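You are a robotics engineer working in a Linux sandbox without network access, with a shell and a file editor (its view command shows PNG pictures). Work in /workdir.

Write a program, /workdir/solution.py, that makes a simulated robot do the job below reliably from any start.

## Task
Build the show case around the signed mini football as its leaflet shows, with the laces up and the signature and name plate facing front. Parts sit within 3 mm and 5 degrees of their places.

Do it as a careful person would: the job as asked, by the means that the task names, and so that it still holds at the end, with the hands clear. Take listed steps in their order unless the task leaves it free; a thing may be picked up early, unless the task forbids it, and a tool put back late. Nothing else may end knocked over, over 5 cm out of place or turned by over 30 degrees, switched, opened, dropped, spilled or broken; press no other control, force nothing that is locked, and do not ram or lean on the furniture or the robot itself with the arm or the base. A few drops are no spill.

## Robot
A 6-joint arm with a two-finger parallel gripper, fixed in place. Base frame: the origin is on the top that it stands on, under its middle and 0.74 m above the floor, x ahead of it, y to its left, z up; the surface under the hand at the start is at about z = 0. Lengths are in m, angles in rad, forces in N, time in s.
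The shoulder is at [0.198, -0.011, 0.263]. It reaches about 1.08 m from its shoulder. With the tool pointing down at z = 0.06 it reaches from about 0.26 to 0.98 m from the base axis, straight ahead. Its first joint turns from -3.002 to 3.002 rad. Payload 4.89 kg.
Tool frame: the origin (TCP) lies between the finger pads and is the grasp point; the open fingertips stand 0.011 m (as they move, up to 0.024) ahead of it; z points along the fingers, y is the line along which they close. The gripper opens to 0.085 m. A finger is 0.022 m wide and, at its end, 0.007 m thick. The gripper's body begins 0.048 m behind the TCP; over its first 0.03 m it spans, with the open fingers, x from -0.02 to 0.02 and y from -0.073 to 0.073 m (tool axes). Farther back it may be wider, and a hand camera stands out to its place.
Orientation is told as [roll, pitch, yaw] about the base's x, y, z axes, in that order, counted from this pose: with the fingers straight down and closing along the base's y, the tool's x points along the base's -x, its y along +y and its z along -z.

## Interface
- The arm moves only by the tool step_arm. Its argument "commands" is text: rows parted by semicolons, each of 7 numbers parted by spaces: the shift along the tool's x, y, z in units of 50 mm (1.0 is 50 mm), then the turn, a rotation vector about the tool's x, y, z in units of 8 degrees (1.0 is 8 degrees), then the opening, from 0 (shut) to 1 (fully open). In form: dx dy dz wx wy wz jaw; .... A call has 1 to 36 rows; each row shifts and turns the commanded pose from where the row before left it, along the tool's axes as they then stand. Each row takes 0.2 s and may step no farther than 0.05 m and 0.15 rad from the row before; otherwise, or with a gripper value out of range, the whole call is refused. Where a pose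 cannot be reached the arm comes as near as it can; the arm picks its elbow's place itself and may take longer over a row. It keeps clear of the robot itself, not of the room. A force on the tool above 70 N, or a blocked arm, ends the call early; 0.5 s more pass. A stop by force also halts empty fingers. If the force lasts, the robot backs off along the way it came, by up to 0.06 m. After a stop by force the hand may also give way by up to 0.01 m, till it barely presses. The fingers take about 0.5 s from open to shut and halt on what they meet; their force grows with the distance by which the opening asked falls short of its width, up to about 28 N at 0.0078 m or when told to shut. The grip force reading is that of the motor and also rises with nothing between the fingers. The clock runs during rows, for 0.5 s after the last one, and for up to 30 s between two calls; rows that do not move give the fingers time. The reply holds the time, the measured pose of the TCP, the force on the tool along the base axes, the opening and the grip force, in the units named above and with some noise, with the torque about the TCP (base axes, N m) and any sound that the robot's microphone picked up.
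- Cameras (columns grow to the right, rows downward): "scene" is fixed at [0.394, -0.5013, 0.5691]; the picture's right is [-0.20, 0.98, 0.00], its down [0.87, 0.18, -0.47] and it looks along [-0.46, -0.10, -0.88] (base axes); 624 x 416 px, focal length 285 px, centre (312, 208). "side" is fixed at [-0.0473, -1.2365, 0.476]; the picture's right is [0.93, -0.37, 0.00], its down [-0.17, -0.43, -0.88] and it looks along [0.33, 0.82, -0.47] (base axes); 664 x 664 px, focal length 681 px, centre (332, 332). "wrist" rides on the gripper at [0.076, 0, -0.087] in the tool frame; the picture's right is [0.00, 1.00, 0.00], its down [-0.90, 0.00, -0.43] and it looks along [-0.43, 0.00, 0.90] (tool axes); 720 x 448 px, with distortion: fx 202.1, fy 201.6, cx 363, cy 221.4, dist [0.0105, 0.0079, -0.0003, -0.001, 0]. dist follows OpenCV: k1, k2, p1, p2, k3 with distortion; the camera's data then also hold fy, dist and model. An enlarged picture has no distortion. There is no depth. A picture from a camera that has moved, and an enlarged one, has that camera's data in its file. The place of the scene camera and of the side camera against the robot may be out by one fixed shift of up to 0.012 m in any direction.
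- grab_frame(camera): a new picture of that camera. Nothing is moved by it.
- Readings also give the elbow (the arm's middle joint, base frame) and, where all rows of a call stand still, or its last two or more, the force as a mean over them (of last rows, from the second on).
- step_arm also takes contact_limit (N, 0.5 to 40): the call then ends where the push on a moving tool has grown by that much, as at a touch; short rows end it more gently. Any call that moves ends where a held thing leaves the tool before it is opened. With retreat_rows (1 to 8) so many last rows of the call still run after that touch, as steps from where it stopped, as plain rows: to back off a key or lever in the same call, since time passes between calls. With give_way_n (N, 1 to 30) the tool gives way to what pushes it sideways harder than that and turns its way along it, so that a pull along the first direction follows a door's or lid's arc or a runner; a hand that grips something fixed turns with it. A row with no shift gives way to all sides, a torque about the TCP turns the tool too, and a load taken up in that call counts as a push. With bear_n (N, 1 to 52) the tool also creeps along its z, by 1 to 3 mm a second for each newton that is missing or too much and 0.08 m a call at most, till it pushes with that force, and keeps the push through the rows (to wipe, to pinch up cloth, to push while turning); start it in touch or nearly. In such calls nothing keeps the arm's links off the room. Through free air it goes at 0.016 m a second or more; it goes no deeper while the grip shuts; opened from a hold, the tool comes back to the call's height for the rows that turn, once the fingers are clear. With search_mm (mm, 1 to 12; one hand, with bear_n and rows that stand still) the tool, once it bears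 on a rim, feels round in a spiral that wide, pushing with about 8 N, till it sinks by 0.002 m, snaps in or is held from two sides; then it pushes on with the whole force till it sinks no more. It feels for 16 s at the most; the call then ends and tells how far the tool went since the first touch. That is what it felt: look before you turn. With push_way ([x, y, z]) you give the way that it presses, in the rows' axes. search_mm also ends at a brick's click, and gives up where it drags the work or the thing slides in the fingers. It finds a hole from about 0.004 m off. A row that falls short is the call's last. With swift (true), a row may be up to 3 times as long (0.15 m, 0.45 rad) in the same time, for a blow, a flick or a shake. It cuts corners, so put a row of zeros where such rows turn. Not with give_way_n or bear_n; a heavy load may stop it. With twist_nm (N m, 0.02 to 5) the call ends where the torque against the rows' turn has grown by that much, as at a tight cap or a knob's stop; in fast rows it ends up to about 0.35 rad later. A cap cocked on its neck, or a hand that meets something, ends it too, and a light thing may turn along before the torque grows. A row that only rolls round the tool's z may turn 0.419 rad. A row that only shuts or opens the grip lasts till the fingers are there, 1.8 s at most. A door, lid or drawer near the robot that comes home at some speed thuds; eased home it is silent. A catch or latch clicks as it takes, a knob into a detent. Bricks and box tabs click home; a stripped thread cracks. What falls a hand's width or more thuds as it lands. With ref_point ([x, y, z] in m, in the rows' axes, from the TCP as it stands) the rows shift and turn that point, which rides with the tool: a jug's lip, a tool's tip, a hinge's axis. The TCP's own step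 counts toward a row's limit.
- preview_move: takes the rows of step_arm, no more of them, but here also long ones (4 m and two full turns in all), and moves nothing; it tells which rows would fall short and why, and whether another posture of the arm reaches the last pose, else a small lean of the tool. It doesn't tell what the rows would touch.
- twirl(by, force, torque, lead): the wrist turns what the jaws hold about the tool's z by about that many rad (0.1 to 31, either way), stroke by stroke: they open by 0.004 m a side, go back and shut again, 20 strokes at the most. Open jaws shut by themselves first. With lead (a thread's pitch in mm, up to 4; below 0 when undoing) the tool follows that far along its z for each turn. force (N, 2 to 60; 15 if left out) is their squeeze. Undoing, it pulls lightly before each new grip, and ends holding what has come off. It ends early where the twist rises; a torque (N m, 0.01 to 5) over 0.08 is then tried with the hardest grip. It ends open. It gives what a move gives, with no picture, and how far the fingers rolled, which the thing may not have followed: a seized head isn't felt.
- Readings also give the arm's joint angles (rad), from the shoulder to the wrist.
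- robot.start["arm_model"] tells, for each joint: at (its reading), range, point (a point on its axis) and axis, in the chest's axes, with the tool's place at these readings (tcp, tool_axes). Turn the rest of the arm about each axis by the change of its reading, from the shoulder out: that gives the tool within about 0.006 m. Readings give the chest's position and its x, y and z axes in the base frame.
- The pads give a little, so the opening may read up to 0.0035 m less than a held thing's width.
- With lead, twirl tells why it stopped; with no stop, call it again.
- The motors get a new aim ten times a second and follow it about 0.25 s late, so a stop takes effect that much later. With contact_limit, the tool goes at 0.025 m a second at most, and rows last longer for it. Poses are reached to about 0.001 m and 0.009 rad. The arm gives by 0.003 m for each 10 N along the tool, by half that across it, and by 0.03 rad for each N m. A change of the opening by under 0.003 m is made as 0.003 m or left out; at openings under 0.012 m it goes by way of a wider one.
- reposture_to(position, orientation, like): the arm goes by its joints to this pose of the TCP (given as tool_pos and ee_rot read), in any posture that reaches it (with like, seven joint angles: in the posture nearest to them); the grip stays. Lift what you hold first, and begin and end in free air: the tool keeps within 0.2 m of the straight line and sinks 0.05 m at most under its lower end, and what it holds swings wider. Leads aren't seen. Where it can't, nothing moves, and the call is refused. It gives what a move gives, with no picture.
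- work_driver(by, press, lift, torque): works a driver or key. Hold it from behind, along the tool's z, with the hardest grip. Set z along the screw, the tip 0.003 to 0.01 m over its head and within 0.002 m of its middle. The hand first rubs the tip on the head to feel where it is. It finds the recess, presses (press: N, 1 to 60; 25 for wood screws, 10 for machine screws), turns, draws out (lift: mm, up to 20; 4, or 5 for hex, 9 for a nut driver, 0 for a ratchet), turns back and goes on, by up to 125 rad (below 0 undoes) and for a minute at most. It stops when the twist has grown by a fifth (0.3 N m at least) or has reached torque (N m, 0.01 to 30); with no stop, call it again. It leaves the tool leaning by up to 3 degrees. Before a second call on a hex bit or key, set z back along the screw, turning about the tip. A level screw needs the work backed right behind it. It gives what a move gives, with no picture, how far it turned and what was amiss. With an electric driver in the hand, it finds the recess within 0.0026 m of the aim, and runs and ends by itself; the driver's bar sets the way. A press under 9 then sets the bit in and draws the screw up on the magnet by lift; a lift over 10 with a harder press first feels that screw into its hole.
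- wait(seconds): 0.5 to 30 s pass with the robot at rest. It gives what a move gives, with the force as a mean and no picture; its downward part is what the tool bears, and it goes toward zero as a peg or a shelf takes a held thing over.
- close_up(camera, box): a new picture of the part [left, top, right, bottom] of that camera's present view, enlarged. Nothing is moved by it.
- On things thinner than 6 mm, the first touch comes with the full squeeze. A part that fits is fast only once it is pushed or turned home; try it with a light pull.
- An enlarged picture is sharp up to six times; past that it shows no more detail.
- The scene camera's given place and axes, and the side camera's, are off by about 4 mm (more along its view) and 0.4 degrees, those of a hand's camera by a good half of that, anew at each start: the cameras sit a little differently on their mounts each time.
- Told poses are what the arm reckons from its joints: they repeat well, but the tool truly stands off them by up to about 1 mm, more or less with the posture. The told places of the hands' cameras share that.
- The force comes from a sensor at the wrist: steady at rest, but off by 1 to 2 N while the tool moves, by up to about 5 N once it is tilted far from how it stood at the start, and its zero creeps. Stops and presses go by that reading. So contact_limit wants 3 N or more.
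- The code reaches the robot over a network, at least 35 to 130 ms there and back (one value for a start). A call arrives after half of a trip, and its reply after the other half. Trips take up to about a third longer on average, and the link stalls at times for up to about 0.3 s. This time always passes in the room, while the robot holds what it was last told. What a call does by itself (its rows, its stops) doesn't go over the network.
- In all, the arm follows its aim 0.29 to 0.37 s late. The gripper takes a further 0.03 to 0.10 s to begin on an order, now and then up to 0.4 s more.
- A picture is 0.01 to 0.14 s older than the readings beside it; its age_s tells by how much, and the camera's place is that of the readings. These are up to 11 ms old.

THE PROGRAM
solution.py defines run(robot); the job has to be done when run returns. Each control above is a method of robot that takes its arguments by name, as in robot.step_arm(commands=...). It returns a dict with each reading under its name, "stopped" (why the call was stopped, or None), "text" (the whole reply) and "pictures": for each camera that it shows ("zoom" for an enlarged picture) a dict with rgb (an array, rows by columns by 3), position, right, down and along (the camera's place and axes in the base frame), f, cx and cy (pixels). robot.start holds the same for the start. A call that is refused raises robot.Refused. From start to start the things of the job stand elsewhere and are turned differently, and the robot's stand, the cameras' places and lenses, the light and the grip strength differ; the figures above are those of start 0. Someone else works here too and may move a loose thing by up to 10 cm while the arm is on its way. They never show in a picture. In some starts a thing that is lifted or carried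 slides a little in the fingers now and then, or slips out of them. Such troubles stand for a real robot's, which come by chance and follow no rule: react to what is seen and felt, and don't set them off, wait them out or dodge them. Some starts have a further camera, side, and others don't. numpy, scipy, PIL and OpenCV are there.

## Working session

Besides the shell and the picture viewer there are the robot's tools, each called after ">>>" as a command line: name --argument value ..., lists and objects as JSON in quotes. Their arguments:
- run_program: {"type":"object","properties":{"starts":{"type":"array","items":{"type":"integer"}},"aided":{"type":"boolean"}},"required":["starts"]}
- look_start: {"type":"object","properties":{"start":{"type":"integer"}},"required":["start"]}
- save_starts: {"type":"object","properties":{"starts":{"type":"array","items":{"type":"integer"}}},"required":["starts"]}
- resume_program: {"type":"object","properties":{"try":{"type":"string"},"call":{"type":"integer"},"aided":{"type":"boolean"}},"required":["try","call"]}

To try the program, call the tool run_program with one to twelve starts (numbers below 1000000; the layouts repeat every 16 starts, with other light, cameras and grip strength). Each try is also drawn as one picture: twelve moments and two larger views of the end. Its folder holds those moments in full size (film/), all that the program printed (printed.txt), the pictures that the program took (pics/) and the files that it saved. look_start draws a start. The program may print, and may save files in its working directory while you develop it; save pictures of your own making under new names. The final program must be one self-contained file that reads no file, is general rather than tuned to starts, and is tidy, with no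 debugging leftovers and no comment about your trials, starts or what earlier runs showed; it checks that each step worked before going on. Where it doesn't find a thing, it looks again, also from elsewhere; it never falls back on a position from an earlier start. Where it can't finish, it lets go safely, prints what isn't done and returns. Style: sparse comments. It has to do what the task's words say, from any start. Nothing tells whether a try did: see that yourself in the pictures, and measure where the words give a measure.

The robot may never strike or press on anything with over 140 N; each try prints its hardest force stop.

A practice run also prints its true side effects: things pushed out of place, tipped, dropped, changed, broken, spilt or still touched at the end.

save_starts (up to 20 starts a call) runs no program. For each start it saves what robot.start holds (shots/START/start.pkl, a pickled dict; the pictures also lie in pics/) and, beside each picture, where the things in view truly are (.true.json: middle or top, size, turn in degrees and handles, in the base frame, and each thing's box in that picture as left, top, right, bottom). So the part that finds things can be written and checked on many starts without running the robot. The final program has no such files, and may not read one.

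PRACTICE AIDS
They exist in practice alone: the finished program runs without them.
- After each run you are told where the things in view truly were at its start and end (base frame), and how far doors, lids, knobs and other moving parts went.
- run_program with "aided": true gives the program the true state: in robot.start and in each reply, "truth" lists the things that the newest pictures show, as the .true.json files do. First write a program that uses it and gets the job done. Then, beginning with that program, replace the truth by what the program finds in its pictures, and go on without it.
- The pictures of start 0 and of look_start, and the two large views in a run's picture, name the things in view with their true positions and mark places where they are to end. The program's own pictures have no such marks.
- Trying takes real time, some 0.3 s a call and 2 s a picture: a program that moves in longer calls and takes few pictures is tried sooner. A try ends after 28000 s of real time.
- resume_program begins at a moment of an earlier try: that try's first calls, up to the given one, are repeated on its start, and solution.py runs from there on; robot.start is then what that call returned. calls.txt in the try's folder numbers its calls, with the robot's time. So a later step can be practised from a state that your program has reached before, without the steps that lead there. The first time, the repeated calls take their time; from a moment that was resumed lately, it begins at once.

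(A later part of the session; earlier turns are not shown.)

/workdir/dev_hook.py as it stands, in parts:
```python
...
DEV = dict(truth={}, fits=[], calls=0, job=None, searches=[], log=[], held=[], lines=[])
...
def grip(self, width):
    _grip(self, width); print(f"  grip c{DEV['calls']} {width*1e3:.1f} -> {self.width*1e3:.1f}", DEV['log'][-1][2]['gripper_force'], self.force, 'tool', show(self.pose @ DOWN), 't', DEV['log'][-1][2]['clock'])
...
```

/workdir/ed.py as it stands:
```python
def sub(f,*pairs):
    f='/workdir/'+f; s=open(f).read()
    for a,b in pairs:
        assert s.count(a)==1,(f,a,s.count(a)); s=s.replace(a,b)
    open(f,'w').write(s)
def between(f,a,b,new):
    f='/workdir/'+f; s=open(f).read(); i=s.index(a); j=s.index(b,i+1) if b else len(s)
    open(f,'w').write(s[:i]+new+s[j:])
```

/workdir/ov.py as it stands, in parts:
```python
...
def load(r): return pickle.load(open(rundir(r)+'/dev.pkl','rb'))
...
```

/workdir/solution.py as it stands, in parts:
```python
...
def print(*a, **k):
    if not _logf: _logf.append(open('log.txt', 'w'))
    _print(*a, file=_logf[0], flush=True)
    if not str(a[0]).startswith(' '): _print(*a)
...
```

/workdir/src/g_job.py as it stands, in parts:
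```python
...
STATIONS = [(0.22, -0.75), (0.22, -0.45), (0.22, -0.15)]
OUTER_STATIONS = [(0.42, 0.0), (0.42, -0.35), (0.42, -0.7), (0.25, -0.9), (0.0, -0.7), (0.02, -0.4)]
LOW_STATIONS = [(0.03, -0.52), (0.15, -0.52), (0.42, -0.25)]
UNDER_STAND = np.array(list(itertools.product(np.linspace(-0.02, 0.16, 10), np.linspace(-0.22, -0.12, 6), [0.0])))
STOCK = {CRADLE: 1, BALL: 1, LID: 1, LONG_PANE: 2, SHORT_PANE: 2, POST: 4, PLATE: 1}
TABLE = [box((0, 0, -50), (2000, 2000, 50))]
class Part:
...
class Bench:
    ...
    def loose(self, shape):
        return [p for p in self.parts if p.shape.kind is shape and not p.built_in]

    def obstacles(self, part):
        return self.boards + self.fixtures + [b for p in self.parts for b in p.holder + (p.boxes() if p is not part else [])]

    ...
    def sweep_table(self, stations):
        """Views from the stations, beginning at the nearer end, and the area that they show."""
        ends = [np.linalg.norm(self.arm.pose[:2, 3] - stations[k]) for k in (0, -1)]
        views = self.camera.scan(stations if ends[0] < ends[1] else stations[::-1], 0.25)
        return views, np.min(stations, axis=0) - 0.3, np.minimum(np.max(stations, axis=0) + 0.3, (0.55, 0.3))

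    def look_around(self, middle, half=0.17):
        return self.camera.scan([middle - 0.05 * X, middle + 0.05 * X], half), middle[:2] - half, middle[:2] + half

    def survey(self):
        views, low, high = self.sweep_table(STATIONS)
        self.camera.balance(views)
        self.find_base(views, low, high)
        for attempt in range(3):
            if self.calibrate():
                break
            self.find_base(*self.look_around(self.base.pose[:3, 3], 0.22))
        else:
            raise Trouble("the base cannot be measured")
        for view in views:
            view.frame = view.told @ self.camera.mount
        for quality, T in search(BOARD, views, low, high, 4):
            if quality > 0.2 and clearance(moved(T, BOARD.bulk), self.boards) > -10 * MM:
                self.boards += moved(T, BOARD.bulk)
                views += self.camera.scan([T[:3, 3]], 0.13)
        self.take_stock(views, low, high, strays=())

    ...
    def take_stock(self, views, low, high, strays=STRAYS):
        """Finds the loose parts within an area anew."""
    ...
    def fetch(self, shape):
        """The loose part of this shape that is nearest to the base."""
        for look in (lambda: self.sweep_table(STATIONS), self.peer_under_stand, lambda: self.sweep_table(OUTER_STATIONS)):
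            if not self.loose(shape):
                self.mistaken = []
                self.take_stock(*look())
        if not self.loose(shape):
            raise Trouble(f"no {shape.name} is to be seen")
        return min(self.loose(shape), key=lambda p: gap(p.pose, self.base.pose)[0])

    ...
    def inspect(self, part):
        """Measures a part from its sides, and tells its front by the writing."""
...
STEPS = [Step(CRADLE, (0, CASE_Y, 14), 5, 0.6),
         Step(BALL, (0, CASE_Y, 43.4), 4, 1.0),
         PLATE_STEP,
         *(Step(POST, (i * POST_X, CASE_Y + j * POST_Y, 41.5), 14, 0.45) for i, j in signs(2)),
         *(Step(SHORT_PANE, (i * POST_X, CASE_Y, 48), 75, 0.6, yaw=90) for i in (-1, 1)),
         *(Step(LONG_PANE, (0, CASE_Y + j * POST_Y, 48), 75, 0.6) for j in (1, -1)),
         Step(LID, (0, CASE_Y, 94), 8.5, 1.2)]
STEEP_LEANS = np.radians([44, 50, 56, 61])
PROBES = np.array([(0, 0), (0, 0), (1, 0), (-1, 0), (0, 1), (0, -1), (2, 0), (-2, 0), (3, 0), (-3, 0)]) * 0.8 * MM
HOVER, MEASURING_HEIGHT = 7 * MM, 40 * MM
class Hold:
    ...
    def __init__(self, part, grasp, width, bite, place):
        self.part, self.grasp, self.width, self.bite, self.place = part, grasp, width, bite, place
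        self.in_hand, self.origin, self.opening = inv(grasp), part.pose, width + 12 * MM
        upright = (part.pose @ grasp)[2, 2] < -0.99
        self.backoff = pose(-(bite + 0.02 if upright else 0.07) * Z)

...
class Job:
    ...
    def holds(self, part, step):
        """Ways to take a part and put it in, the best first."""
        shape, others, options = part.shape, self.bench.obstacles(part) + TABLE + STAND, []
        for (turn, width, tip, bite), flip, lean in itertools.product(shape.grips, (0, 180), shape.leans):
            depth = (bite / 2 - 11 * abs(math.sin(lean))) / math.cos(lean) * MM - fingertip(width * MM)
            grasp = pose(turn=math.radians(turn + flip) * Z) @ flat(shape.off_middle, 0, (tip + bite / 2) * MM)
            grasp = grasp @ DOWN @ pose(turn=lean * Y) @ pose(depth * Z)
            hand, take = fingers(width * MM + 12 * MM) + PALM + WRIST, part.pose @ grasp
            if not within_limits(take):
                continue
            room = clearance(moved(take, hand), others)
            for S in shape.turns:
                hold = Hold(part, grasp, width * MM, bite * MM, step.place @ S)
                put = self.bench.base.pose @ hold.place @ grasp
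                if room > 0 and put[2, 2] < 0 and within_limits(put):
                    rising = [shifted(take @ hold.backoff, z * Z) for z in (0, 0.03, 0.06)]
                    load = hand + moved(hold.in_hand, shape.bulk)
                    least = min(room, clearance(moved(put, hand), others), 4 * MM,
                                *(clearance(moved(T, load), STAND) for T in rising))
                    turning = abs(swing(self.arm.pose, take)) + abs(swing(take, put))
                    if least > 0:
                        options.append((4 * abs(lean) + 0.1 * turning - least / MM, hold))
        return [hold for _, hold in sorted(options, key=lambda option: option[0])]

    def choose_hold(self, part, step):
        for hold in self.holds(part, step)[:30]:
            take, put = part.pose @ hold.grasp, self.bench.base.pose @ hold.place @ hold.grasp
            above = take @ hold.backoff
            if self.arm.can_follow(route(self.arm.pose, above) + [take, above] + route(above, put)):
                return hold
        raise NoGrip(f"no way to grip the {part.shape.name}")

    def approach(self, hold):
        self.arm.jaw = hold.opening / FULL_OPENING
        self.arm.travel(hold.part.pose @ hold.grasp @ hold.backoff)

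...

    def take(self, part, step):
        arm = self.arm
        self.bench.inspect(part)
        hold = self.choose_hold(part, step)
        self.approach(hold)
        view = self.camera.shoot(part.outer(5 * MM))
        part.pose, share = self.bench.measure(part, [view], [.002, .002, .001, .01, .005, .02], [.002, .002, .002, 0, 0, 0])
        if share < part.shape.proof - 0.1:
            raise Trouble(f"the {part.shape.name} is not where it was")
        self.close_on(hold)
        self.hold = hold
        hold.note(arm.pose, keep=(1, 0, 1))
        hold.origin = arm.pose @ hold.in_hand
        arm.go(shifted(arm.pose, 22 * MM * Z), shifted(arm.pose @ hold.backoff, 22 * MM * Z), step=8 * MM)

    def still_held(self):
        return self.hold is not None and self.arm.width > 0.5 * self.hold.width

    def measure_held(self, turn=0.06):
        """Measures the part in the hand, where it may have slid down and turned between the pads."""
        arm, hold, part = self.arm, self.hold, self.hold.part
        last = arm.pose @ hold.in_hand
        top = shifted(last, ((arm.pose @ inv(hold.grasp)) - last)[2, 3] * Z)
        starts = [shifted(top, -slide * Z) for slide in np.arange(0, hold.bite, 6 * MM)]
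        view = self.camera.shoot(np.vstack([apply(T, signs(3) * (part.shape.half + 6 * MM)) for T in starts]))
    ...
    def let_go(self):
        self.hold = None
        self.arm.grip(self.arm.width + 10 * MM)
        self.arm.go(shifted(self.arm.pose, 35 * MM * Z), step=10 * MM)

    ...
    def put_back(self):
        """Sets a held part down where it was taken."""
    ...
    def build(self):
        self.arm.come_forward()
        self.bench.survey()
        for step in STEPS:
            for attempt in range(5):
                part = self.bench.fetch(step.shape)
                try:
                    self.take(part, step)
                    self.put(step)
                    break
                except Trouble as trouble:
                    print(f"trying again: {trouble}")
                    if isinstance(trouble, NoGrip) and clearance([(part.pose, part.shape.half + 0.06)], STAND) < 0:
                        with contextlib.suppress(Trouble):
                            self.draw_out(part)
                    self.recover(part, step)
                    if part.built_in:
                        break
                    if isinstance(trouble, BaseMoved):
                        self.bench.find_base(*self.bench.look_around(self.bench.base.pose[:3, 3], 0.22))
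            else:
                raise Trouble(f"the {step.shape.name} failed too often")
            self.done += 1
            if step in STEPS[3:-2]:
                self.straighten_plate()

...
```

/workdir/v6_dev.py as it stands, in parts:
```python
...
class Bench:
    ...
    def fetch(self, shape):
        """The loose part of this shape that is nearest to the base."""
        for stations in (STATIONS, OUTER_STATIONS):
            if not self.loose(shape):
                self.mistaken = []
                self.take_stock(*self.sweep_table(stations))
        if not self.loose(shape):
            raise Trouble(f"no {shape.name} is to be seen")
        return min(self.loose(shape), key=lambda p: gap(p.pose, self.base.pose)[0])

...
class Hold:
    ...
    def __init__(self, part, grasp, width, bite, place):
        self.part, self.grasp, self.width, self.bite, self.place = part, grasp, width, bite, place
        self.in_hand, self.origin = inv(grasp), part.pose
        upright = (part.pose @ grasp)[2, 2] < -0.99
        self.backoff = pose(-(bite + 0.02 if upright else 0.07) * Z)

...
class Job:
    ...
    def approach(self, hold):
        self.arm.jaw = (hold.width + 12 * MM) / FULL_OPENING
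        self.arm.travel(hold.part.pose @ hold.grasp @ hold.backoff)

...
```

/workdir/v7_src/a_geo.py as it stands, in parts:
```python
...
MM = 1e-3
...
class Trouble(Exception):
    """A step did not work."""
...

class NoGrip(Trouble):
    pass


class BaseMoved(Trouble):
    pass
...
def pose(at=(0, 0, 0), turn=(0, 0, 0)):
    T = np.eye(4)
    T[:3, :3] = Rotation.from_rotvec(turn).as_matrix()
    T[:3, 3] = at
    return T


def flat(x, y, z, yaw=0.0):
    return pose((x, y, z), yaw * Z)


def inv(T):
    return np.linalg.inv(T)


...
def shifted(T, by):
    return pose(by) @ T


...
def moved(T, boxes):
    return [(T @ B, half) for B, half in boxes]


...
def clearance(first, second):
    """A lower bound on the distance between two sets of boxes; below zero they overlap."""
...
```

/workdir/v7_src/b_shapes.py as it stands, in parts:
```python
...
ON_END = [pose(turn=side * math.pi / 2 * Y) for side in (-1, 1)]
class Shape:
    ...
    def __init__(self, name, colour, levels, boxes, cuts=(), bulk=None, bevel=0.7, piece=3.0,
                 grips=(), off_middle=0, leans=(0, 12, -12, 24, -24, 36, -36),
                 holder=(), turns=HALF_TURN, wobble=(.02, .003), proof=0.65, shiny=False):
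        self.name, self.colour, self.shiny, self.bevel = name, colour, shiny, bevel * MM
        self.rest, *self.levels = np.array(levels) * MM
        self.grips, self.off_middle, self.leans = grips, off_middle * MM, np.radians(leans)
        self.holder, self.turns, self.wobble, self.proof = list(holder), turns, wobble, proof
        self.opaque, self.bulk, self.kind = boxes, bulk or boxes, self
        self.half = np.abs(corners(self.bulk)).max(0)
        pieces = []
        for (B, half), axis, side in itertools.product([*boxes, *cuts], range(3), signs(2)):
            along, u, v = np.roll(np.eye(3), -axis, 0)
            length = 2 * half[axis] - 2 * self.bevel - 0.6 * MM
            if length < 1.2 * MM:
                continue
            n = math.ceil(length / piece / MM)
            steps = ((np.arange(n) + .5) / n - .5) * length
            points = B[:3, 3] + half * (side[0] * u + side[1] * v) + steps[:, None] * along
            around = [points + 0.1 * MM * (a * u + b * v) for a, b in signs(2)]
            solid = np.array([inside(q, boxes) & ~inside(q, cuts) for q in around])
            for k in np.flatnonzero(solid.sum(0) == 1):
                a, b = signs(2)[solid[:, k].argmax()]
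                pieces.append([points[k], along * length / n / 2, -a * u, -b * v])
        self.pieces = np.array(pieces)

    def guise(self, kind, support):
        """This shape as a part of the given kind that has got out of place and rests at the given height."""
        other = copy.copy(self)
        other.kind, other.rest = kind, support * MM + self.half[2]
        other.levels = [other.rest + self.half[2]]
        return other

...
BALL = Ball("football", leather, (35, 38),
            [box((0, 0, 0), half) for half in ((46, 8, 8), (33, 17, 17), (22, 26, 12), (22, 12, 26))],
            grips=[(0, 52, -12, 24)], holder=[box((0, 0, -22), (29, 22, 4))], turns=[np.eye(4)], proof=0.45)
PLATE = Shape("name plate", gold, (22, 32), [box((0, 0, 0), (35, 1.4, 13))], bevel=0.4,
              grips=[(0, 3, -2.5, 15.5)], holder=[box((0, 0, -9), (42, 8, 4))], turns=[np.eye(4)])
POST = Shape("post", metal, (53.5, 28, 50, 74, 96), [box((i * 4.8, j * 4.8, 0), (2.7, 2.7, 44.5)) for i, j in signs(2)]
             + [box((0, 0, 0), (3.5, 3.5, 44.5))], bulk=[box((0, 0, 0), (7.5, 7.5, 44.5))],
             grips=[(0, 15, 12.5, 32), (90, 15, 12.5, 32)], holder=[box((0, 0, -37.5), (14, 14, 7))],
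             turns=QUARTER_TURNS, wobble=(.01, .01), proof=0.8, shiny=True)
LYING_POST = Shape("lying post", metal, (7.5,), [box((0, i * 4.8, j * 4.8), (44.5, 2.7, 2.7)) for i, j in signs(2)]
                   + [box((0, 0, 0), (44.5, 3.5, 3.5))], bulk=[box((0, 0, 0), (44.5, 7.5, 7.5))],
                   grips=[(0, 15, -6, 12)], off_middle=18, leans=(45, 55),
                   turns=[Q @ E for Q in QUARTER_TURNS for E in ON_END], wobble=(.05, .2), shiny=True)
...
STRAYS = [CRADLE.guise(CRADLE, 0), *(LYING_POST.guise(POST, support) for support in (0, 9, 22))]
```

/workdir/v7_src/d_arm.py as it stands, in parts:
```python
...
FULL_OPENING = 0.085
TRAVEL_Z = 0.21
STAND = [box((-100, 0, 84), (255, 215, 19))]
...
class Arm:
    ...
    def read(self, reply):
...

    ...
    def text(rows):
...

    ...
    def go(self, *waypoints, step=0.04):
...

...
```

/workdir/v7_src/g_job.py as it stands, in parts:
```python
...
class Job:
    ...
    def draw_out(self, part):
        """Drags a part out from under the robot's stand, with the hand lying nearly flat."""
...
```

```bash
cd /workdir && python3 - <<'E'
from ed import *
g='src/g_job.py'
sub(g,
('''LOW_STATIONS = [(0.03, -0.52), (0.15, -0.52), (0.42, -0.25)]
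UNDER_STAND = np.array(list(itertools.product(np.linspace(-0.02, 0.16, 10), np.linspace(-0.22, -0.12, 6), [0.0])))
''',''),
('''        for look in (lambda: self.sweep_table(STATIONS), self.peer_under_stand, lambda: self.sweep_table(OUTER_STATIONS)):
            if not self.loose(shape):
                self.mistaken = []
                self.take_stock(*look())
''','''        for stations in (STATIONS, OUTER_STATIONS):
            if not self.loose(shape):
                self.mistaken = []
                self.take_stock(*self.sweep_table(stations))
'''),
('STEEP_LEANS = np.radians([44, 50, 56, 61])\n',''),
('''                    if isinstance(trouble, NoGrip) and clearance([(part.pose, part.shape.half + 0.06)], STAND) < 0:
                        with contextlib.suppress(Trouble):
                            self.draw_out(part)
''',''),
('raise NoGrip(','raise Trouble('),
('''        self.in_hand, self.origin, self.opening = inv(grasp), part.pose, width + 12 * MM
''','''        self.in_hand, self.origin = inv(grasp), part.pose
        self.lift = (22 if part.holder else 4) * MM * Z
'''),
('self.arm.jaw = hold.opening / FULL_OPENING','self.arm.jaw = (hold.width + 12 * MM) / FULL_OPENING'),
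('arm.go(shifted(arm.pose, 22 * MM * Z), shifted(arm.pose @ hold.backoff, 22 * MM * Z), step=8 * MM)','arm.go(shifted(arm.pose, hold.lift), shifted(arm.pose @ hold.backoff, hold.lift), step=8 * MM)'),
('rising = [shifted(take @ hold.backoff, z * Z) for z in (0, 0.03, 0.06)]','rising = [shifted(take, hold.lift), *(shifted(take @ hold.backoff, z * Z) for z in (0, 0.03, 0.06))]'),
('self.arm.go(shifted(self.arm.pose, 35 * MM * Z), step=10 * MM)','self.arm.go(self.arm.pose @ pose(-35 * MM * Z), step=10 * MM)'),
)
sub('src/a_geo.py',('''class NoGrip(Trouble):
    pass


''',''))
sub('src/b_shapes.py',('leans=(0, 12, -12, 24, -24, 36, -36),','leans=(0, 12, -12, 24, -24, 36, -36, 48, -48),'))
E
cat > dev_drop1.py <<'E'

# ---- practice only: the first post is let go on its way
_put = Job.put
def put(self, step):
    if step.shape is POST and DEV.setdefault('dropped', 0) < 2 and self.hold.part.shape is POST and step in (STEPS[3], STEPS[5]):
        DEV['dropped'] += 1; hold = self.hold
        goal = shifted(self.bench.base.pose @ hold.place, (step.entry + MEASURING_HEIGHT) * Z) @ inv(hold.in_hand)
        up = shifted(self.arm.pose, (TRAVEL_Z - self.arm.pose[2, 3]) * Z); s = (.5, .75)[DEV['dropped'] - 1]
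        self.arm.go(up); mid = shifted(up, s * (goal - up)[:3, 3] * (1, 1, 0))
        rows = self.arm.rows([mid], .04, .14)
        for r in rows[-2:]: r[6] = .4
        self.arm.read(self.arm.robot.step_arm(commands=self.arm.text(rows))); self.arm.grip(0)
        raise Trouble('dropped on purpose')
    _put(self, step)
Job.put = put
del STEPS[7:]
E
./mk.sh dev_hook.py dev_drop1.py
```

```text
1431 solution.py
```

>>> run_program --starts '[39]' --aided true

```text
start 39: the program ran to its end; ended at 375 s after 241 calls; force stops 0; side effects: none; picture: runs/031_start39/film.png
truly, at the start (base frame, m): show case base middle [0.264, -0.412, 0.011], turned -9.0 degrees; ball cradle middle [0.05, -0.53, 0.008], turned 160.0 degrees; signed mini football middle [0.363, -0.218, 0.035], turned -83.0 degrees; grooved post middle [0.225, -0.685, 0.054], turned -90.0 degrees; grooved post middle [0.225, -0.747, 0.054], turned -90.0 degrees; grooved post middle [0.325, -0.685, 0.054], turned -90.0 degrees; grooved post middle [0.325, -0.747, 0.054], turned -90.0 degrees; long clear pane middle [0.363, -0.583, 0.046], turned -90.0 degrees; short clear pane middle [0.189, -0.583, 0.046], turned -90.0 degrees; short clear pane middle [0.305, -0.583, 0.046], turned -90.0 degrees; long clear pane middle [0.247, -0.583, 0.046], turned -90.0 degrees; show case lid middle [0.225, -0.107, 0.025], turned -83.0 degrees; name plate middle [0.345, -0.084, 0.022], turned -83.0 degrees; pane board middle [0.275, -0.645, 0.012], turned -90.0 degrees
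truly, at the end (base frame, m): show case base middle [0.264, -0.412, 0.011], turned -9.0 degrees; ball cradle middle [0.266, -0.403, 0.025], turned 171.0 degrees; signed mini football middle [0.266, -0.403, 0.054], turned -9.0 degrees; grooved post middle [0.203, -0.628, 0.053], turned -89.0 degrees; grooved post middle [0.225, -0.747, 0.054], turned -90.0 degrees; grooved post middle [0.3, -0.525, 0.017], turned -68.0 degrees; grooved post middle [0.325, -0.747, 0.054], turned -90.0 degrees; long clear pane middle [0.363, -0.583, 0.046], turned -90.0 degrees; short clear pane middle [0.186, -0.583, 0.046], turned -90.0 degrees; short clear pane middle [0.305, -0.583, 0.046], turned -90.0 degrees; long clear pane middle [0.244, -0.583, 0.046], turned -90.0 degrees; show case lid middle [0.225, -0.107, 0.025], turned -83.0 degrees; name plate middle [0.254, -0.471, 0.027], turned -10.0 degrees; leaflet middle [0.531, -0.357, 0.133], turned -89.0 degrees; pane board middle [0.275, -0.645, 0.012], turned -90.0 degrees
trying again: dropped on purpose
trying again: dropped on purpose
trying again: no way to grip the lying post
trying again: no way to grip the lying post
trying again: no way to grip the lying post
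stopped: the post failed too often; not built in: post, post, post, post
```

```bash
cd /workdir && ./lg 031_start39 200 | tail -48
```

```text
 grip c168 0.0 -> 0.0 16.6 [0.3 -0.8 0.6] tool [212.4 -560.1 209.5] [-0.1 -0.2 0.7] t 232.3
trying again: dropped on purpose
 grip c169 10.0 -> 9.9 0.0 [-0.1 -0.8 0.3] tool [212.4 -560.1 209.5] [-0.1 -0.2 0.7] t 233.8
 search9 c176 long pane [(0.55, 247, -583), (0.49, 365, -583), (0.07, 185, -566), (0.07, 306, -600), (0.03, 245, -494)]
 search10 c176 short pane [(0.5, 185, -583), (0.47, 306, -583), (0.28, 365, -601), (0.26, 365, -566), (0.16, 247, -600), (0.1, 247, -558), (0.03, 327, -630)]
 search11 c176 post [(0.35, 325, -686), (0.19, 304, -550), (0.18, 192, -629), (0.17, 180, -387), (0.16, 176, -413), (0.14, 303, -621), (0.13, 304, -515)]
 search12 c176 lying post [(0.35, 375, -567), (0.31, 316, -587), (0.28, 346, -456), (0.28, 197, -581), (0.24, 256, -606), (0.18, 256, -560), (0.17, 356, -399)]
 search13 c176 lying post [(0.36, 315, -585), (0.35, 374, -567), (0.34, 256, -568), (0.32, 197, -582), (0.28, 346, -456), (0.18, 355, -403), (0.13, 218, -480)]
 search14 c176 lying post [(0.35, 308, -586), (0.33, 192, -582), (0.31, 368, -569), (0.27, 344, -457), (0.22, 252, -563), (0.15, 353, -405), (0.12, 296, -501)]
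 fit35 c185 inspect post 1.00 by [0.3 0.8 0.7] [0. -0. 0.6] -> [325.8 -685.1 54.2] [0. -0. 0.8] ERR [0.8 -0.1 0.2] yaw -90.0 tilt 0
 fit36 c188 take post 1.00 by [0. 0.6 0.2] [-0.2 0. -0.5] -> [325.8 -684.5 53.7] [-0.2 -0. 0.3] ERR [0.8 0.5 -0.3] yaw -90.0 tilt 0
 grip c190 0.0 -> 14.7 21.9 [0.7 0.2 0.9] tool [325.5 -684.9 90.8] [-0.3 -0.1 0.2] t 269.1
 TEXT 193 heard: thud
 grip c194 0.0 -> 0.0 16.6 [-0.1 -0.7 1.3] tool [228.9 -498.2 210.7] [-0.4 0. 0.2] t 277.2
trying again: dropped on purpose
 grip c195 10.0 -> 9.9 0.0 [-0.1 -0.6 1.1] tool [228.9 -498.2 210.7] [-0.4 0. 0.2] t 278.7
 search15 c202 long pane [(0.48, 365, -584), (0.37, 241, -583), (0.1, 184, -570), (0.07, 306, -601), (0.05, 365, -645), (0.04, 241, -641)]
 search16 c202 short pane [(0.61, 184, -584), (0.48, 306, -584), (0.27, 365, -567), (0.24, 365, -602), (0.16, 241, -565), (0.09, 241, -599), (0.03, 340, -621)]
 search17 c202 post [(0.29, 154, -671), (0.23, 262, -531), (0.22, 195, -610), (0.21, 155, -657), (0.18, 303, -551), (0.16, 286, -530), (0.04, 144, -642)]
 search18 c202 lying post [(0.73, 301, -526), (0.36, 315, -584), (0.33, 376, -575), (0.3, 196, -583), (0.27, 346, -460), (0.24, 355, -408), (0.18, 393, -561)]
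 search19 c202 lying post [(0.87, 300, -526), (0.4, 374, -575), (0.35, 314, -582), (0.34, 198, -582), (0.27, 346, -459), (0.23, 354, -411), (0.13, 390, -575)]
 search20 c202 lying post [(0.81, 300, -526), (0.37, 371, -574), (0.3, 311, -581), (0.27, 198, -581), (0.23, 344, -460), (0.19, 352, -413), (0.13, 384, -572)]
 fit37 c208 inspect lying post 0.92 by [0.3 0.4 0.9] [-0.8 -0.1 0.1] -> [300.6 -525. 17.4] [-0.8 -0.1 21.9] ERR [0.6 -0. 0.4] yaw -68.0 tilt 90
trying again: no way to grip the lying post
 search21 c214 long pane [(0.6, 240, -583), (0.53, 367, -584), (0.08, 185, -600), (0.06, 307, -601)]
 search22 c214 short pane [(0.39, 306, -584), (0.36, 185, -583), (0.27, 367, -604), (0.19, 240, -582), (0.12, 367, -553)]
 search23 c214 post [(0.32, 181, -646), (0.27, 277, -535), (0.23, 218, -686), (0.2, 263, -533), (0.2, 201, -619), (0.17, 161, -632), (0.17, 305, -544)]
 search24 c214 lying post [(0.83, 300, -525), (0.34, 196, -582), (0.28, 348, -453), (0.28, 311, -582), (0.25, 356, -408), (0.24, 374, -565), (0.23, 186, -589)]
 search25 c214 lying post [(0.94, 300, -525), (0.41, 199, -582), (0.33, 189, -589), (0.29, 373, -571), (0.28, 355, -412), (0.28, 348, -453), (0.27, 311, -582)]
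 search26 c214 lying post [(0.89, 300, -525), (0.37, 200, -581), (0.28, 347, -454), (0.24, 354, -416), (0.23, 372, -571), (0.2, 188, -589), (0.2, 468, -570)]
 fit38 c220 inspect lying post 0.94 by [0.4 -0.2 1. ] [-0.8 -0. 0.2] -> [300.6 -525.1 17.5] [-0.8 -0. 21.8] ERR [0.6 -0.1 0.5] yaw -68.0 tilt 90
trying again: no way to grip the lying post
 search27 c226 long pane [(0.61, 240, -583), (0.54, 367, -584), (0.09, 185, -600), (0.07, 306, -566)]
 search28 c226 short pane [(0.41, 306, -583), (0.37, 185, -583), (0.3, 367, -602), (0.25, 240, -600), (0.14, 240, -557), (0.13, 367, -551), (0.05, 199, -581)]
 search29 c226 post [(0.37, 183, -642), (0.25, 278, -537), (0.23, 263, -533), (0.2, 162, -629), (0.19, 303, -546), (0.19, 361, -533), (0.18, 219, -679)]
 search30 c226 lying post [(0.85, 300, -525), (0.32, 312, -582), (0.3, 348, -453), (0.29, 356, -409), (0.28, 192, -587), (0.27, 375, -565), (0.25, 445, -525)]
 search31 c226 lying post [(1.04, 300, -525), (0.31, 348, -453), (0.31, 355, -409), (0.3, 313, -582), (0.3, 194, -588), (0.27, 373, -565), (0.19, 438, -454)]
 search32 c226 lying post [(0.91, 300, -525), (0.36, 200, -581), (0.27, 346, -460), (0.24, 306, -581), (0.23, 354, -413), (0.22, 373, -571), (0.21, 468, -570)]
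 fit39 c232 inspect lying post 0.95 by [0.4 -0. 0.8] [-0.7 -0.1 0.2] -> [300.6 -525. 17.3] [-0.7 -0.1 21.9] ERR [0.6 0. 0.3] yaw -68.0 tilt 90
trying again: no way to grip the lying post
 search33 c238 long pane [(0.6, 240, -583), (0.54, 367, -583), (0.08, 185, -600), (0.06, 307, -601)]
 search34 c238 short pane [(0.39, 306, -583), (0.36, 185, -583), (0.3, 367, -603), (0.21, 240, -600), (0.12, 367, -552), (0.11, 240, -557)]
 search35 c238 post [(0.32, 185, -643), (0.25, 278, -533), (0.23, 218, -686), (0.22, 263, -533), (0.21, 165, -629), (0.21, 201, -619), (0.19, 305, -544)]
 search36 c238 lying post [(0.83, 300, -525), (0.3, 375, -565), (0.3, 193, -588), (0.28, 356, -408), (0.28, 311, -582), (0.28, 348, -453), (0.24, 204, -583)]
 search37 c238 lying post [(0.93, 300, -525), (0.42, 198, -582), (0.31, 356, -408), (0.31, 373, -565), (0.29, 348, -453), (0.22, 185, -589), (0.2, 201, -642)]
 search38 c238 lying post [(0.87, 300, -525), (0.35, 200, -581), (0.26, 348, -454), (0.24, 306, -581), (0.24, 372, -570), (0.21, 468, -570), (0.19, 188, -589)]
stopped: the post failed too often; not built in: post, post, post, post
 mount [1.2 -1. 3.4] [0.1 0.2 0. ] gains [0.82 0.86 0.97] calls 239
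```

View /workdir/runs/031_start39/film.png

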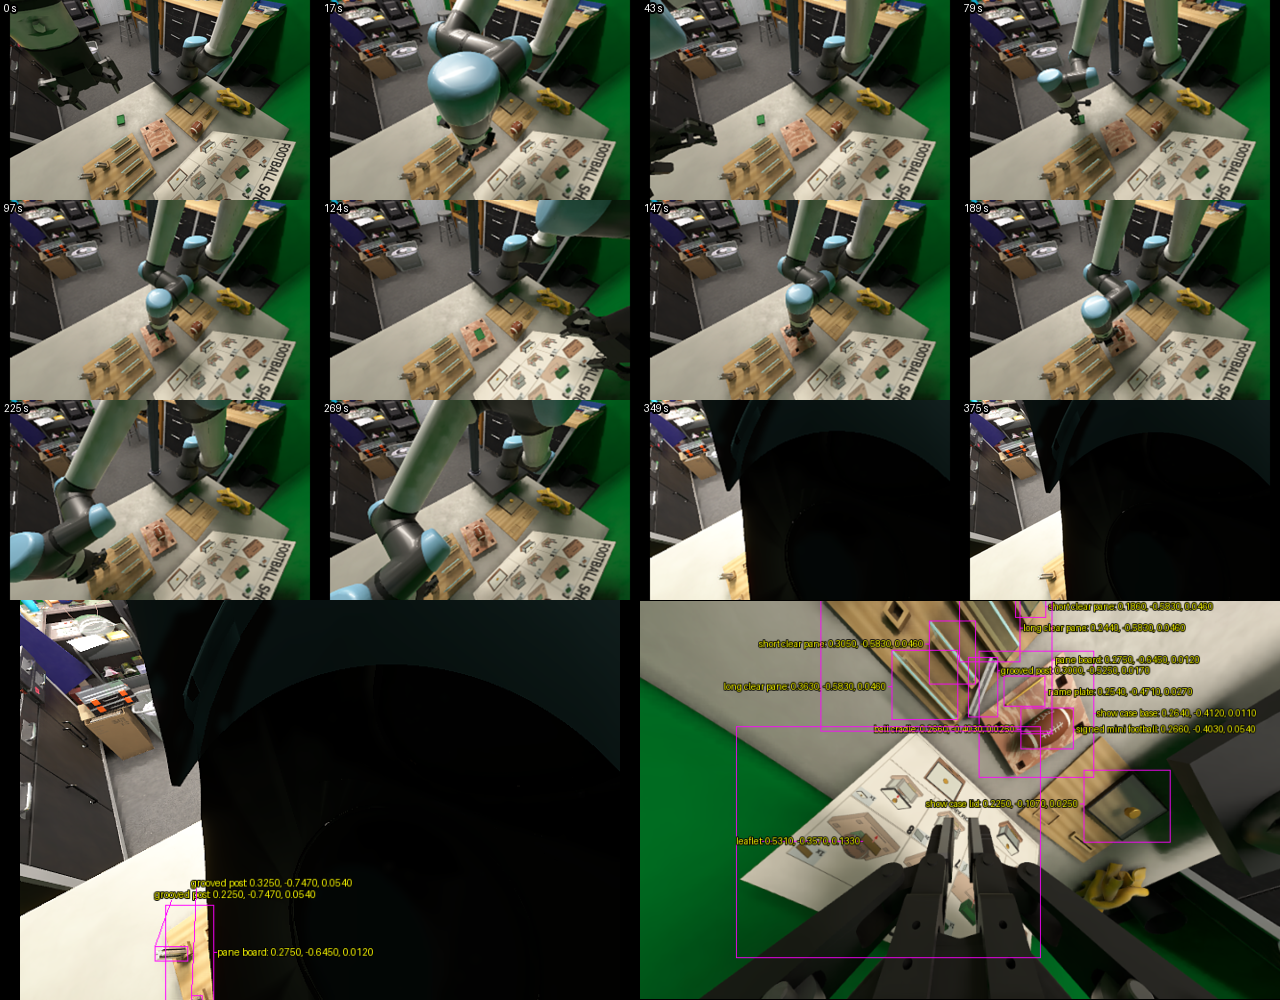

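```bash
cd /workdir && python3 - <<'E'
import pickle
from solution import *
D=pickle.load(open('runs/031_start39/dev.pkl','rb'))
for c in sorted(D['truth']):
    if c>170:
        print(c,[(np.round(np.array(t['centre'])*1e3).tolist(),t['yaw'],t.get('tilt')) for t in D['truth'][c] if 'post' in t['name'] and t['centre'][1]>-.68 or 'pane' in t['name'] and t['centre'][0]<.26 and 'board' not in t['name']])
E
ls runs/031_start39/pics | tail -50 | grep png | tr '\n' ' '; sed -n 168,180p runs/031_start39/calls.txt | cut -c1-120
```

```text
171 [([203.0, -628.0, 53.0], -89.0, 20), ([186.0, -583.0, 46.0], -90.0, 4), ([247.0, -583.0, 46.0], -90.0, 2)]
172 [([203.0, -628.0, 53.0], -89.0, 20), ([186.0, -583.0, 46.0], -90.0, 4), ([247.0, -583.0, 46.0], -90.0, 2)]
173 [([203.0, -628.0, 53.0], -89.0, 20), ([186.0, -583.0, 46.0], -90.0, 4), ([247.0, -583.0, 46.0], -90.0, 2)]
174 [([203.0, -628.0, 53.0], -89.0, 20), ([186.0, -583.0, 46.0], -90.0, 4), ([247.0, -583.0, 46.0], -90.0, 2)]
175 [([203.0, -628.0, 53.0], -89.0, 20), ([186.0, -583.0, 46.0], -90.0, 4), ([247.0, -583.0, 46.0], -90.0, 2)]
176 [([203.0, -628.0, 53.0], -89.0, 20), ([186.0, -583.0, 46.0], -90.0, 4), ([247.0, -583.0, 46.0], -90.0, 2)]
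177 [([203.0, -628.0, 53.0], -89.0, 20), ([186.0, -583.0, 46.0], -90.0, 4), ([247.0, -583.0, 46.0], -90.0, 2)]
178 [([203.0, -628.0, 53.0], -89.0, 20), ([186.0, -583.0, 46.0], -90.0, 4), ([247.0, -583.0, 46.0], -90.0, 2)]
179 [([203.0, -628.0, 53.0], -89.0, 20), ([186.0, -583.0, 46.0], -90.0, 4), ([247.0, -583.0, 46.0], -90.0, 2)]
180 [([203.0, -628.0, 53.0], -89.0, 20), ([186.0, -583.0, 46.0], -90.0, 4), ([247.0, -583.0, 46.0], -90.0, 2)]
181 [([203.0, -628.0, 53.0], -89.0, 20), ([186.0, -583.0, 46.0], -90.0, 4), ([247.0, -583.0, 46.0], -90.0, 2)]
182 [([203.0, -628.0, 53.0], -89.0, 20), ([186.0, -583.0, 46.0], -90.0, 4), ([247.0, -583.0, 46.0], -90.0, 2)]
183 [([203.0, -628.0, 53.0], -89.0, 20), ([186.0, -583.0, 46.0], -90.0, 4), ([247.0, -583.0, 46.0], -90.0, 2)]
184 [([203.0, -628.0, 53.0], -89.0, 20), ([186.0, -583.0, 46.0], -90.0, 4), ([247.0, -583.0, 46.0], -90.0, 2)]
185 [([203.0, -628.0, 53.0], -89.0, 20), ([186.0, -583.0, 46.0], -90.0, 4), ([247.0, -583.0, 46.0], -90.0, 2)]
186 [([203.0, -628.0, 53.0], -89.0, 20), ([186.0, -583.0, 46.0], -90.0, 4), ([247.0, -583.0, 46.0], -90.0, 2)]
187 [([203.0, -628.0, 53.0], -89.0, 20), ([186.0, -583.0, 46.0], -90.0, 4), ([247.0, -583.0, 46.0], -90.0, 2)]
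188 [([203.0, -628.0, 53.0], -89.0, 20), ([186.0, -583.0, 46.0], -90.0, 4), ([247.0, -583.0, 46.0], -90.0, 2)]
189 [([203.0, -628.0, 53.0], -89.0, 20), ([186.0, -583.0, 46.0], -90.0, 4), ([247.0, -583.0, 46.0], -90.0, 2)]
190 [([203.0, -628.0, 53.0], -89.0, 20), ([186.0, -583.0, 46.0], -90.0, 4), ([247.0, -583.0, 46.0], -90.0, 2)]
191 [([203.0, -628.0, 53.0], -89.0, 20), ([186.0, -583.0, 46.0], -90.0, 4), ([247.0, -583.0, 46.0], -90.0, 2)]
192 [([203.0, -628.0, 53.0], -89.0, 20), ([186.0, -583.0, 46.0], -90.0, 4), ([247.0, -583.0, 46.0], -90.0, 2)]
193 [([203.0, -628.0, 53.0], -89.0, 20), ([300.0, -525.0, 17.0], -68.0, 90), ([186.0, -583.0, 46.0], -90.0, 4), ([244.0, -583.0, 46.0], -90.0, 4)]
194 [([203.0, -628.0, 53.0], -89.0, 20), ([300.0, -525.0, 17.0], -68.0, 90), ([186.0, -583.0, 46.0], -90.0, 4), ([244.0, -583.0, 46.0], -90.0, 4)]
195 [([203.0, -628.0, 53.0], -89.0, 20), ([300.0, -525.0, 17.0], -68.0, 90), ([186.0, -583.0, 46.0], -90.0, 4), ([244.0, -583.0, 46.0], -90.0, 4)]
196 [([203.0, -628.0, 53.0], -89.0, 20), ([300.0, -525.0, 17.0], -68.0, 90), ([186.0, -583.0, 46.0], -90.0, 4), ([244.0, -583.0, 46.0], -90.0, 4)]
197 [([203.0, -628.0, 53.0], -89.0, 20), ([300.0, -525.0, 17.0], -68.0, 90), ([186.0, -583.0, 46.0], -90.0, 4), ([244.0, -583.0, 46.0], -90.0, 4)]
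198 [([203.0, -628.0, 53.0], -89.0, 20), ([300.0, -525.0, 17.0], -68.0, 90), ([186.0, -583.0, 46.0], -90.0, 4), ([244.0, -583.0, 46.0], -90.0, 4)]
199 [([203.0, -628.0, 53.0], -89.0, 20), ([300.0, -525.0, 17.0], -68.0, 90), ([186.0, -583.0, 46.0], -90.0, 4), ([244.0, -583.0, 46.0], -90.0, 4)]
200 [([203.0, -628.0, 53.0], -89.0, 20), ([300.0, -525.0, 17.0], -68.0, 90), ([186.0, -583.0, 46.0], -90.0, 4), ([244.0, -583.0, 46.0], -90.0, 4)]
201 [([203.0, -628.0, 53.0], -89.0, 20), ([300.0, -525.0, 17.0], -68.0, 90), ([186.0, -583.0, 46.0], -90.0, 4), ([244.0, -583.0, 46.0], -90.0, 4)]
202 [([203.0, -628.0, 53.0], -89.0, 20), ([300.0, -525.0, 17.0], -68.0, 90), ([186.0, -583.0, 46.0], -90.0, 4), ([244.0, -583.0, 46.0], -90.0, 4)]
203 [([203.0, -628.0, 53.0], -89.0, 20), ([300.0, -525.0, 17.0], -68.0, 90), ([186.0, -583.0, 46.0], -90.0, 4), ([244.0, -583.0, 46.0], -90.0, 4)]
204 [([203.0, -628.0, 53.0], -89.0, 20), ([300.0, -525.0, 17.0], -68.0, 90), ([186.0, -583.0, 46.0], -90.0, 4), ([244.0, -583.0, 46.0], -90.0, 4)]
205 [([203.0, -628.0, 53.0], -89.0, 20), ([300.0, -525.0, 17.0], -68.0, 90), ([186.0, -583.0, 46.0], -90.0, 4), ([244.0, -583.0, 46.0], -90.0, 4)]
206 [([203.0, -628.0, 53.0], -89.0, 20), ([300.0, -525.0, 17.0], -68.0, 90), ([186.0, -583.0, 46.0], -90.0, 4), ([244.0, -583.0, 46.0], -90.0, 4)]
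207 [([203.0, -628.0, 53.0], -89.0, 20), ([300.0, -525.0, 17.0], -68.0, 90), ([186.0, -583.0, 46.0], -90.0, 4), ([244.0, -583.0, 46.0], -90.0, 4)]
208 [([203.0, -628.0, 53.0], -89.0, 20), ([300.0, -525.0, 17.0], -68.0, 90), ([186.0, -583.0, 46.0], -90.0, 4), ([244.0, -583.0, 46.0], -90.0, 4)]
209 [([203.0, -628.0, 53.0], -89.0, 20), ([300.0, -525.0, 17.0], -68.0, 90), ([186.0, -583.0, 46.0], -90.0, 4), ([244.0, -583.0, 46.0], -90.0, 4)]
210 [([203.0, -628.0, 53.0], -89.0, 20), ([300.0, -525.0, 17.0], -68.0, 90), ([186.0, -583.0, 46.0], -90.0, 4), ([244.0, -583.0, 46.0], -90.0, 4)]
211 [([203.0, -628.0, 53.0], -89.0, 20), ([300.0, -525.0, 17.0], -68.0, 90), ([186.0, -583.0, 46.0], -90.0, 4), ([244.0, -583.0, 46.0], -90.0, 4)]
212 [([203.0, -628.0, 53.0], -89.0, 20), ([300.0, -525.0, 17.0], -68.0, 90), ([186.0, -583.0, 46.0], -90.0, 4), ([244.0, -583.0, 46.0], -90.0, 4)]
213 [([203.0, -628.0, 53.0], -89.0, 20), ([300.0, -525.0, 17.0], -68.0, 90), ([186.0, -583.0, 46.0], -90.0, 4), ([244.0, -583.0, 46.0], -90.0, 4)]
214 [([203.0, -628.0, 53.0], -89.0, 20), ([300.0, -525.0, 17.0], -68.0, 90), ([186.0, -583.0, 46.0], -90.0, 4), ([244.0, -583.0, 46.0], -90.0, 4)]
215 [([203.0, -628.0, 53.0], -89.0, 20), ([300.0, -525.0, 17.0], -68.0, 90), ([186.0, -583.0, 46.0], -90.0, 4), ([244.0, -583.0, 46.0], -90.0, 4)]
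216 [([203.0, -628.0, 53.0], -89.0, 20), ([300.0, -525.0, 17.0], -68.0, 90), ([186.0, -583.0, 46.0], -90.0, 4), ([244.0, -583.0, 46.0], -90.0, 4)]
217 [([203.0, -628.0, 53.0], -89.0, 20), ([300.0, -525.0, 17.0], -68.0, 90), ([186.0, -583.0, 46.0], -90.0, 4), ([244.0, -583.0, 46.0], -90.0, 4)]
218 [([203.0, -628.0, 53.0], -89.0, 20), ([300.0, -525.0, 17.0], -68.0, 90), ([186.0, -583.0, 46.0], -90.0, 4), ([244.0, -583.0, 46.0], -90.0, 4)]
219 [([203.0, -628.0, 53.0], -89.0, 20), ([300.0, -525.0, 17.0], -68.0, 90), ([186.0, -583.0, 46.0], -90.0, 4), ([244.0, -583.0, 46.0], -90.0, 4)]
220 [([203.0, -628.0, 53.0], -89.0, 20), ([300.0, -525.0, 17.0], -68.0, 90), ([186.0, -583.0, 46.0], -90.0, 4), ([244.0, -583.0, 46.0], -90.0, 4)]
221 [([203.0, -628.0, 53.0], -89.0, 20), ([300.0, -525.0, 17.0], -68.0, 90), ([186.0, -583.0, 46.0], -90.0, 4), ([244.0, -583.0, 46.0], -90.0, 4)]
222 [([203.0, -628.0, 53.0], -89.0, 20), ([300.0, -525.0, 17.0], -68.0, 90), ([186.0, -583.0, 46.0], -90.0, 4), ([244.0, -583.0, 46.0], -90.0, 4)]
223 [([203.0, -628.0, 53.0], -89.0, 20), ([300.0, -525.0, 17.0], -68.0, 90), ([186.0, -583.0, 46.0], -90.0, 4), ([244.0, -583.0, 46.0], -90.0, 4)]
224 [([203.0, -628.0, 53.0], -89.0, 20), ([300.0, -525.0, 17.0], -68.0, 90), ([186.0, -583.0, 46.0], -90.0, 4), ([244.0, -583.0, 46.0], -90.0, 4)]
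225 [([203.0, -628.0, 53.0], -89.0, 20), ([300.0, -525.0, 17.0], -68.0, 90), ([186.0, -583.0, 46.0], -90.0, 4), ([244.0, -583.0, 46.0], -90.0, 4)]
226 [([203.0, -628.0, 53.0], -89.0, 20), ([300.0, -525.0, 17.0], -68.0, 90), ([186.0, -583.0, 46.0], -90.0, 4), ([244.0, -583.0, 46.0], -90.0, 4)]
227 [([203.0, -628.0, 53.0], -89.0, 20), ([300.0, -525.0, 17.0], -68.0, 90), ([186.0, -583.0, 46.0], -90.0, 4), ([244.0, -583.0, 46.0], -90.0, 4)]
228 [([203.0, -628.0, 53.0], -89.0, 20), ([300.0, -525.0, 17.0], -68.0, 90), ([186.0, -583.0, 46.0], -90.0, 4), ([244.0, -583.0, 46.0], -90.0, 4)]
229 [([203.0, -628.0, 53.0], -89.0, 20), ([300.0, -525.0, 17.0], -68.0, 90), ([186.0, -583.0, 46.0], -90.0, 4), ([244.0, -583.0, 46.0], -90.0, 4)]
230 [([203.0, -628.0, 53.0], -89.0, 20), ([300.0, -525.0, 17.0], -68.0, 90), ([186.0, -583.0, 46.0], -90.0, 4), ([244.0, -583.0, 46.0], -90.0, 4)]
231 [([203.0, -628.0, 53.0], -89.0, 20), ([300.0, -525.0, 17.0], -68.0, 90), ([186.0, -583.0, 46.0], -90.0, 4), ([244.0, -583.0, 46.0], -90.0, 4)]
232 [([203.0, -628.0, 53.0], -89.0, 20), ([300.0, -525.0, 17.0], -68.0, 90), ([186.0, -583.0, 46.0], -90.0, 4), ([244.0, -583.0, 46.0], -90.0, 4)]
233 [([203.0, -628.0, 53.0], -89.0, 20), ([300.0, -525.0, 17.0], -68.0, 90), ([186.0, -583.0, 46.0], -90.0, 4), ([244.0, -583.0, 46.0], -90.0, 4)]
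234 [([203.0, -628.0, 53.0], -89.0, 20), ([300.0, -525.0, 17.0], -68.0, 90), ([186.0, -583.0, 46.0], -90.0, 4), ([244.0, -583.0, 46.0], -90.0, 4)]
235 [([203.0, -628.0, 53.0], -89.0, 20), ([300.0, -525.0, 17.0], -68.0, 90), ([186.0, -583.0, 46.0], -90.0, 4), ([244.0, -583.0, 46.0], -90.0, 4)]
236 [([203.0, -628.0, 53.0], -89.0, 20), ([300.0, -525.0, 17.0], -68.0, 90), ([186.0, -583.0, 46.0], -90.0, 4), ([244.0, -583.0, 46.0], -90.0, 4)]
237 [([203.0, -628.0, 53.0], -89.0, 20), ([300.0, -525.0, 17.0], -68.0, 90), ([186.0, -583.0, 46.0], -90.0, 4), ([244.0, -583.0, 46.0], -90.0, 4)]
238 [([203.0, -628.0, 53.0], -89.0, 20), ([300.0, -525.0, 17.0], -68.0, 90), ([186.0, -583.0, 46.0], -90.0, 4), ([244.0, -583.0, 46.0], -90.0, 4)]
239 [([203.0, -628.0, 53.0], -89.0, 20), ([300.0, -525.0, 17.0], -68.0, 90), ([186.0, -583.0, 46.0], -90.0, 4), ([244.0, -583.0, 46.0], -90.0, 4)]
177_zoom.png 181_zoom.png 185_zoom.png 188_zoom.png 201_zoom.png 204_zoom.png 208_zoom.png 214_zoom.png 217_zoom.png 230_zoom.png 233_zoom.png 237_zoom.png 240_zoom.png 243_zoom.png 246_zoom.png 250_zoom.png 253_zoom.png 256_zoom.png 259_zoom.png 263_zoom.png 266_zoom.png 269_zoom.png 272_zoom.png 275_wrist.png 276_scene.png 168 232.3 s step_arm
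169 233.8 s step_arm
170 235.7 s step_arm
171 235.8 s preview_move
172 238.6 s step_arm
173 238.6 s close_up
174 238.8 s preview_move
175 240.7 s step_arm
176 240.8 s close_up
177 254.6 s preview_move
178 256.3 s step_arm
179 256.3 s close_up
180 256.5 s preview_move
```

```bash
cd /workdir && python3 - <<'E'
from ed import *
g='src/g_job.py'
sub(g,
('''    def take(self, part, step):
        arm = self.arm
        self.bench.inspect(part)
        hold = self.choose_hold(part, step)
        self.approach(hold)
''','''    def take(self, part, step):
        self.bench.inspect(part)
        if part.shape in STRAYS and step.shape is POST and not self.holds(part, step):
            self.lay_out(part, step)
            self.bench.inspect(part)
        self.pick_up(self.choose_hold(part, step))

    def lay_out(self, part, step):
        """Moves a post that lies in a tight spot to an open one on a board, where the hand can lean to it."""
        bench, shape, detour = self.bench, LYING_POST.guise(POST, 9), copy.copy(step)
        across = (0, 0.035, -0.035, 0.07, -0.07)
        for (board, half), x, y, yaw in itertools.product(bench.boards, across, across, (0, math.pi / 2)):
            spot = board @ flat(x, y, half[2] + shape.half[2], yaw)
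            detour.place = inv(bench.base.pose) @ spot @ ON_END[0]
            free = clearance([(spot, shape.half + (0.01, 0.01, -MM))], bench.obstacles(part)) > 0
            if free and self.holds(Part(shape, spot), step) and self.holds(part, detour):
                self.pick_up(self.choose_hold(part, detour))
                self.hold.origin = bench.base.pose @ self.hold.place
                return self.put_back()

    def pick_up(self, hold):
        arm, part = self.arm, hold.part
        self.approach(hold)
'''),
('put[2, 2] < 0 and','put[2, 2] < -0.5 and'),
)
sub('src/b_shapes.py',('off_middle=18, leans=(45, 55)','off_middle=18, leans=(0, 45, 55)'))
E
cat > dev_res.py <<'E'

# ---- practice only: go on with the first three parts in place
def build(self):
    self.arm.grip(.03); self.bench.survey(); b = self.bench
    for step in STEPS[:3]:
        b.parts = [p for p in b.parts if p.shape is not step.shape]
        p = Part(step.shape, b.base.pose @ step.place); p.built_in = True; p.holder = []; b.parts.append(p)
    for t in [t for c in sorted(DEV['truth'])[-1:] for t in DEV['truth'][c]]: pass
    b.fixtures += moved(flat(.363, -.218, .035, math.radians(-83)), BALL.holder) + moved(flat(.345, -.084, .022, math.radians(-83)), PLATE.holder)
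    b.take_stock(*b.look_around(np.array([.27, -.52, 0])))
    b.parts = [p for p in b.parts if p.shape is not POST]
    del STEPS[4:]; del STEPS[:3]; b.survey = lambda: None; self.straighten_plate = lambda: None
    _build(self)
_build = Job.build; Job.build = build
E
./mk.sh dev_hook.py dev_res.py; sed -n 196,198p runs/031_start39/calls.txt
```

```text
1447 solution.py
196 280.7 s step_arm
197 280.8 s preview_move
198 283.5 s step_arm
```

>>> resume_program --try "031_start39" --call 197 --aided true

```text
start 39: the program ran to its end; ended at 544 s after 136 calls; force stops 0; side effects: none; picture: runs/032_start39/film.png
truly, at the start (base frame, m): show case base middle [0.264, -0.412, 0.011], turned -9.0 degrees; ball cradle middle [0.05, -0.53, 0.008], turned 160.0 degrees; signed mini football middle [0.363, -0.218, 0.035], turned -83.0 degrees; grooved post middle [0.225, -0.685, 0.054], turned -90.0 degrees; grooved post middle [0.225, -0.747, 0.054], turned -90.0 degrees; grooved post middle [0.325, -0.685, 0.054], turned -90.0 degrees; grooved post middle [0.325, -0.747, 0.054], turned -90.0 degrees; long clear pane middle [0.363, -0.583, 0.046], turned -90.0 degrees; short clear pane middle [0.189, -0.583, 0.046], turned -90.0 degrees; short clear pane middle [0.305, -0.583, 0.046], turned -90.0 degrees; long clear pane middle [0.247, -0.583, 0.046], turned -90.0 degrees; show case lid middle [0.225, -0.107, 0.025], turned -83.0 degrees; name plate middle [0.345, -0.084, 0.022], turned -83.0 degrees; pane board middle [0.275, -0.645, 0.012], turned -90.0 degrees
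truly, at the end (base frame, m): show case base middle [0.264, -0.412, 0.011], turned -9.0 degrees; ball cradle middle [0.266, -0.403, 0.025], turned 171.0 degrees; signed mini football middle [0.266, -0.403, 0.054], turned -9.0 degrees; grooved post middle [0.203, -0.628, 0.053], turned -89.0 degrees; grooved post middle [0.225, -0.747, 0.054], turned -90.0 degrees; grooved post middle [0.3, -0.525, 0.017], turned -68.0 degrees; grooved post middle [0.325, -0.747, 0.054], turned -90.0 degrees; long clear pane middle [0.363, -0.583, 0.046], turned -90.0 degrees; short clear pane middle [0.186, -0.583, 0.046], turned -90.0 degrees; short clear pane middle [0.305, -0.583, 0.046], turned -90.0 degrees; long clear pane middle [0.244, -0.583, 0.046], turned -90.0 degrees; show case lid middle [0.225, -0.107, 0.025], turned -83.0 degrees; name plate middle [0.254, -0.471, 0.027], turned -10.0 degrees; pane board middle [0.275, -0.645, 0.012], turned -90.0 degrees; leaflet middle [0.531, -0.357, 0.133], turned -89.0 degrees
trying again: no way to grip the lying post
trying again: no way to grip the lying post
trying again: no way to grip the lying post
trying again: no way to grip the lying post
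trying again: no way to grip the lying post
stopped: the post failed too often; not built in: post
```

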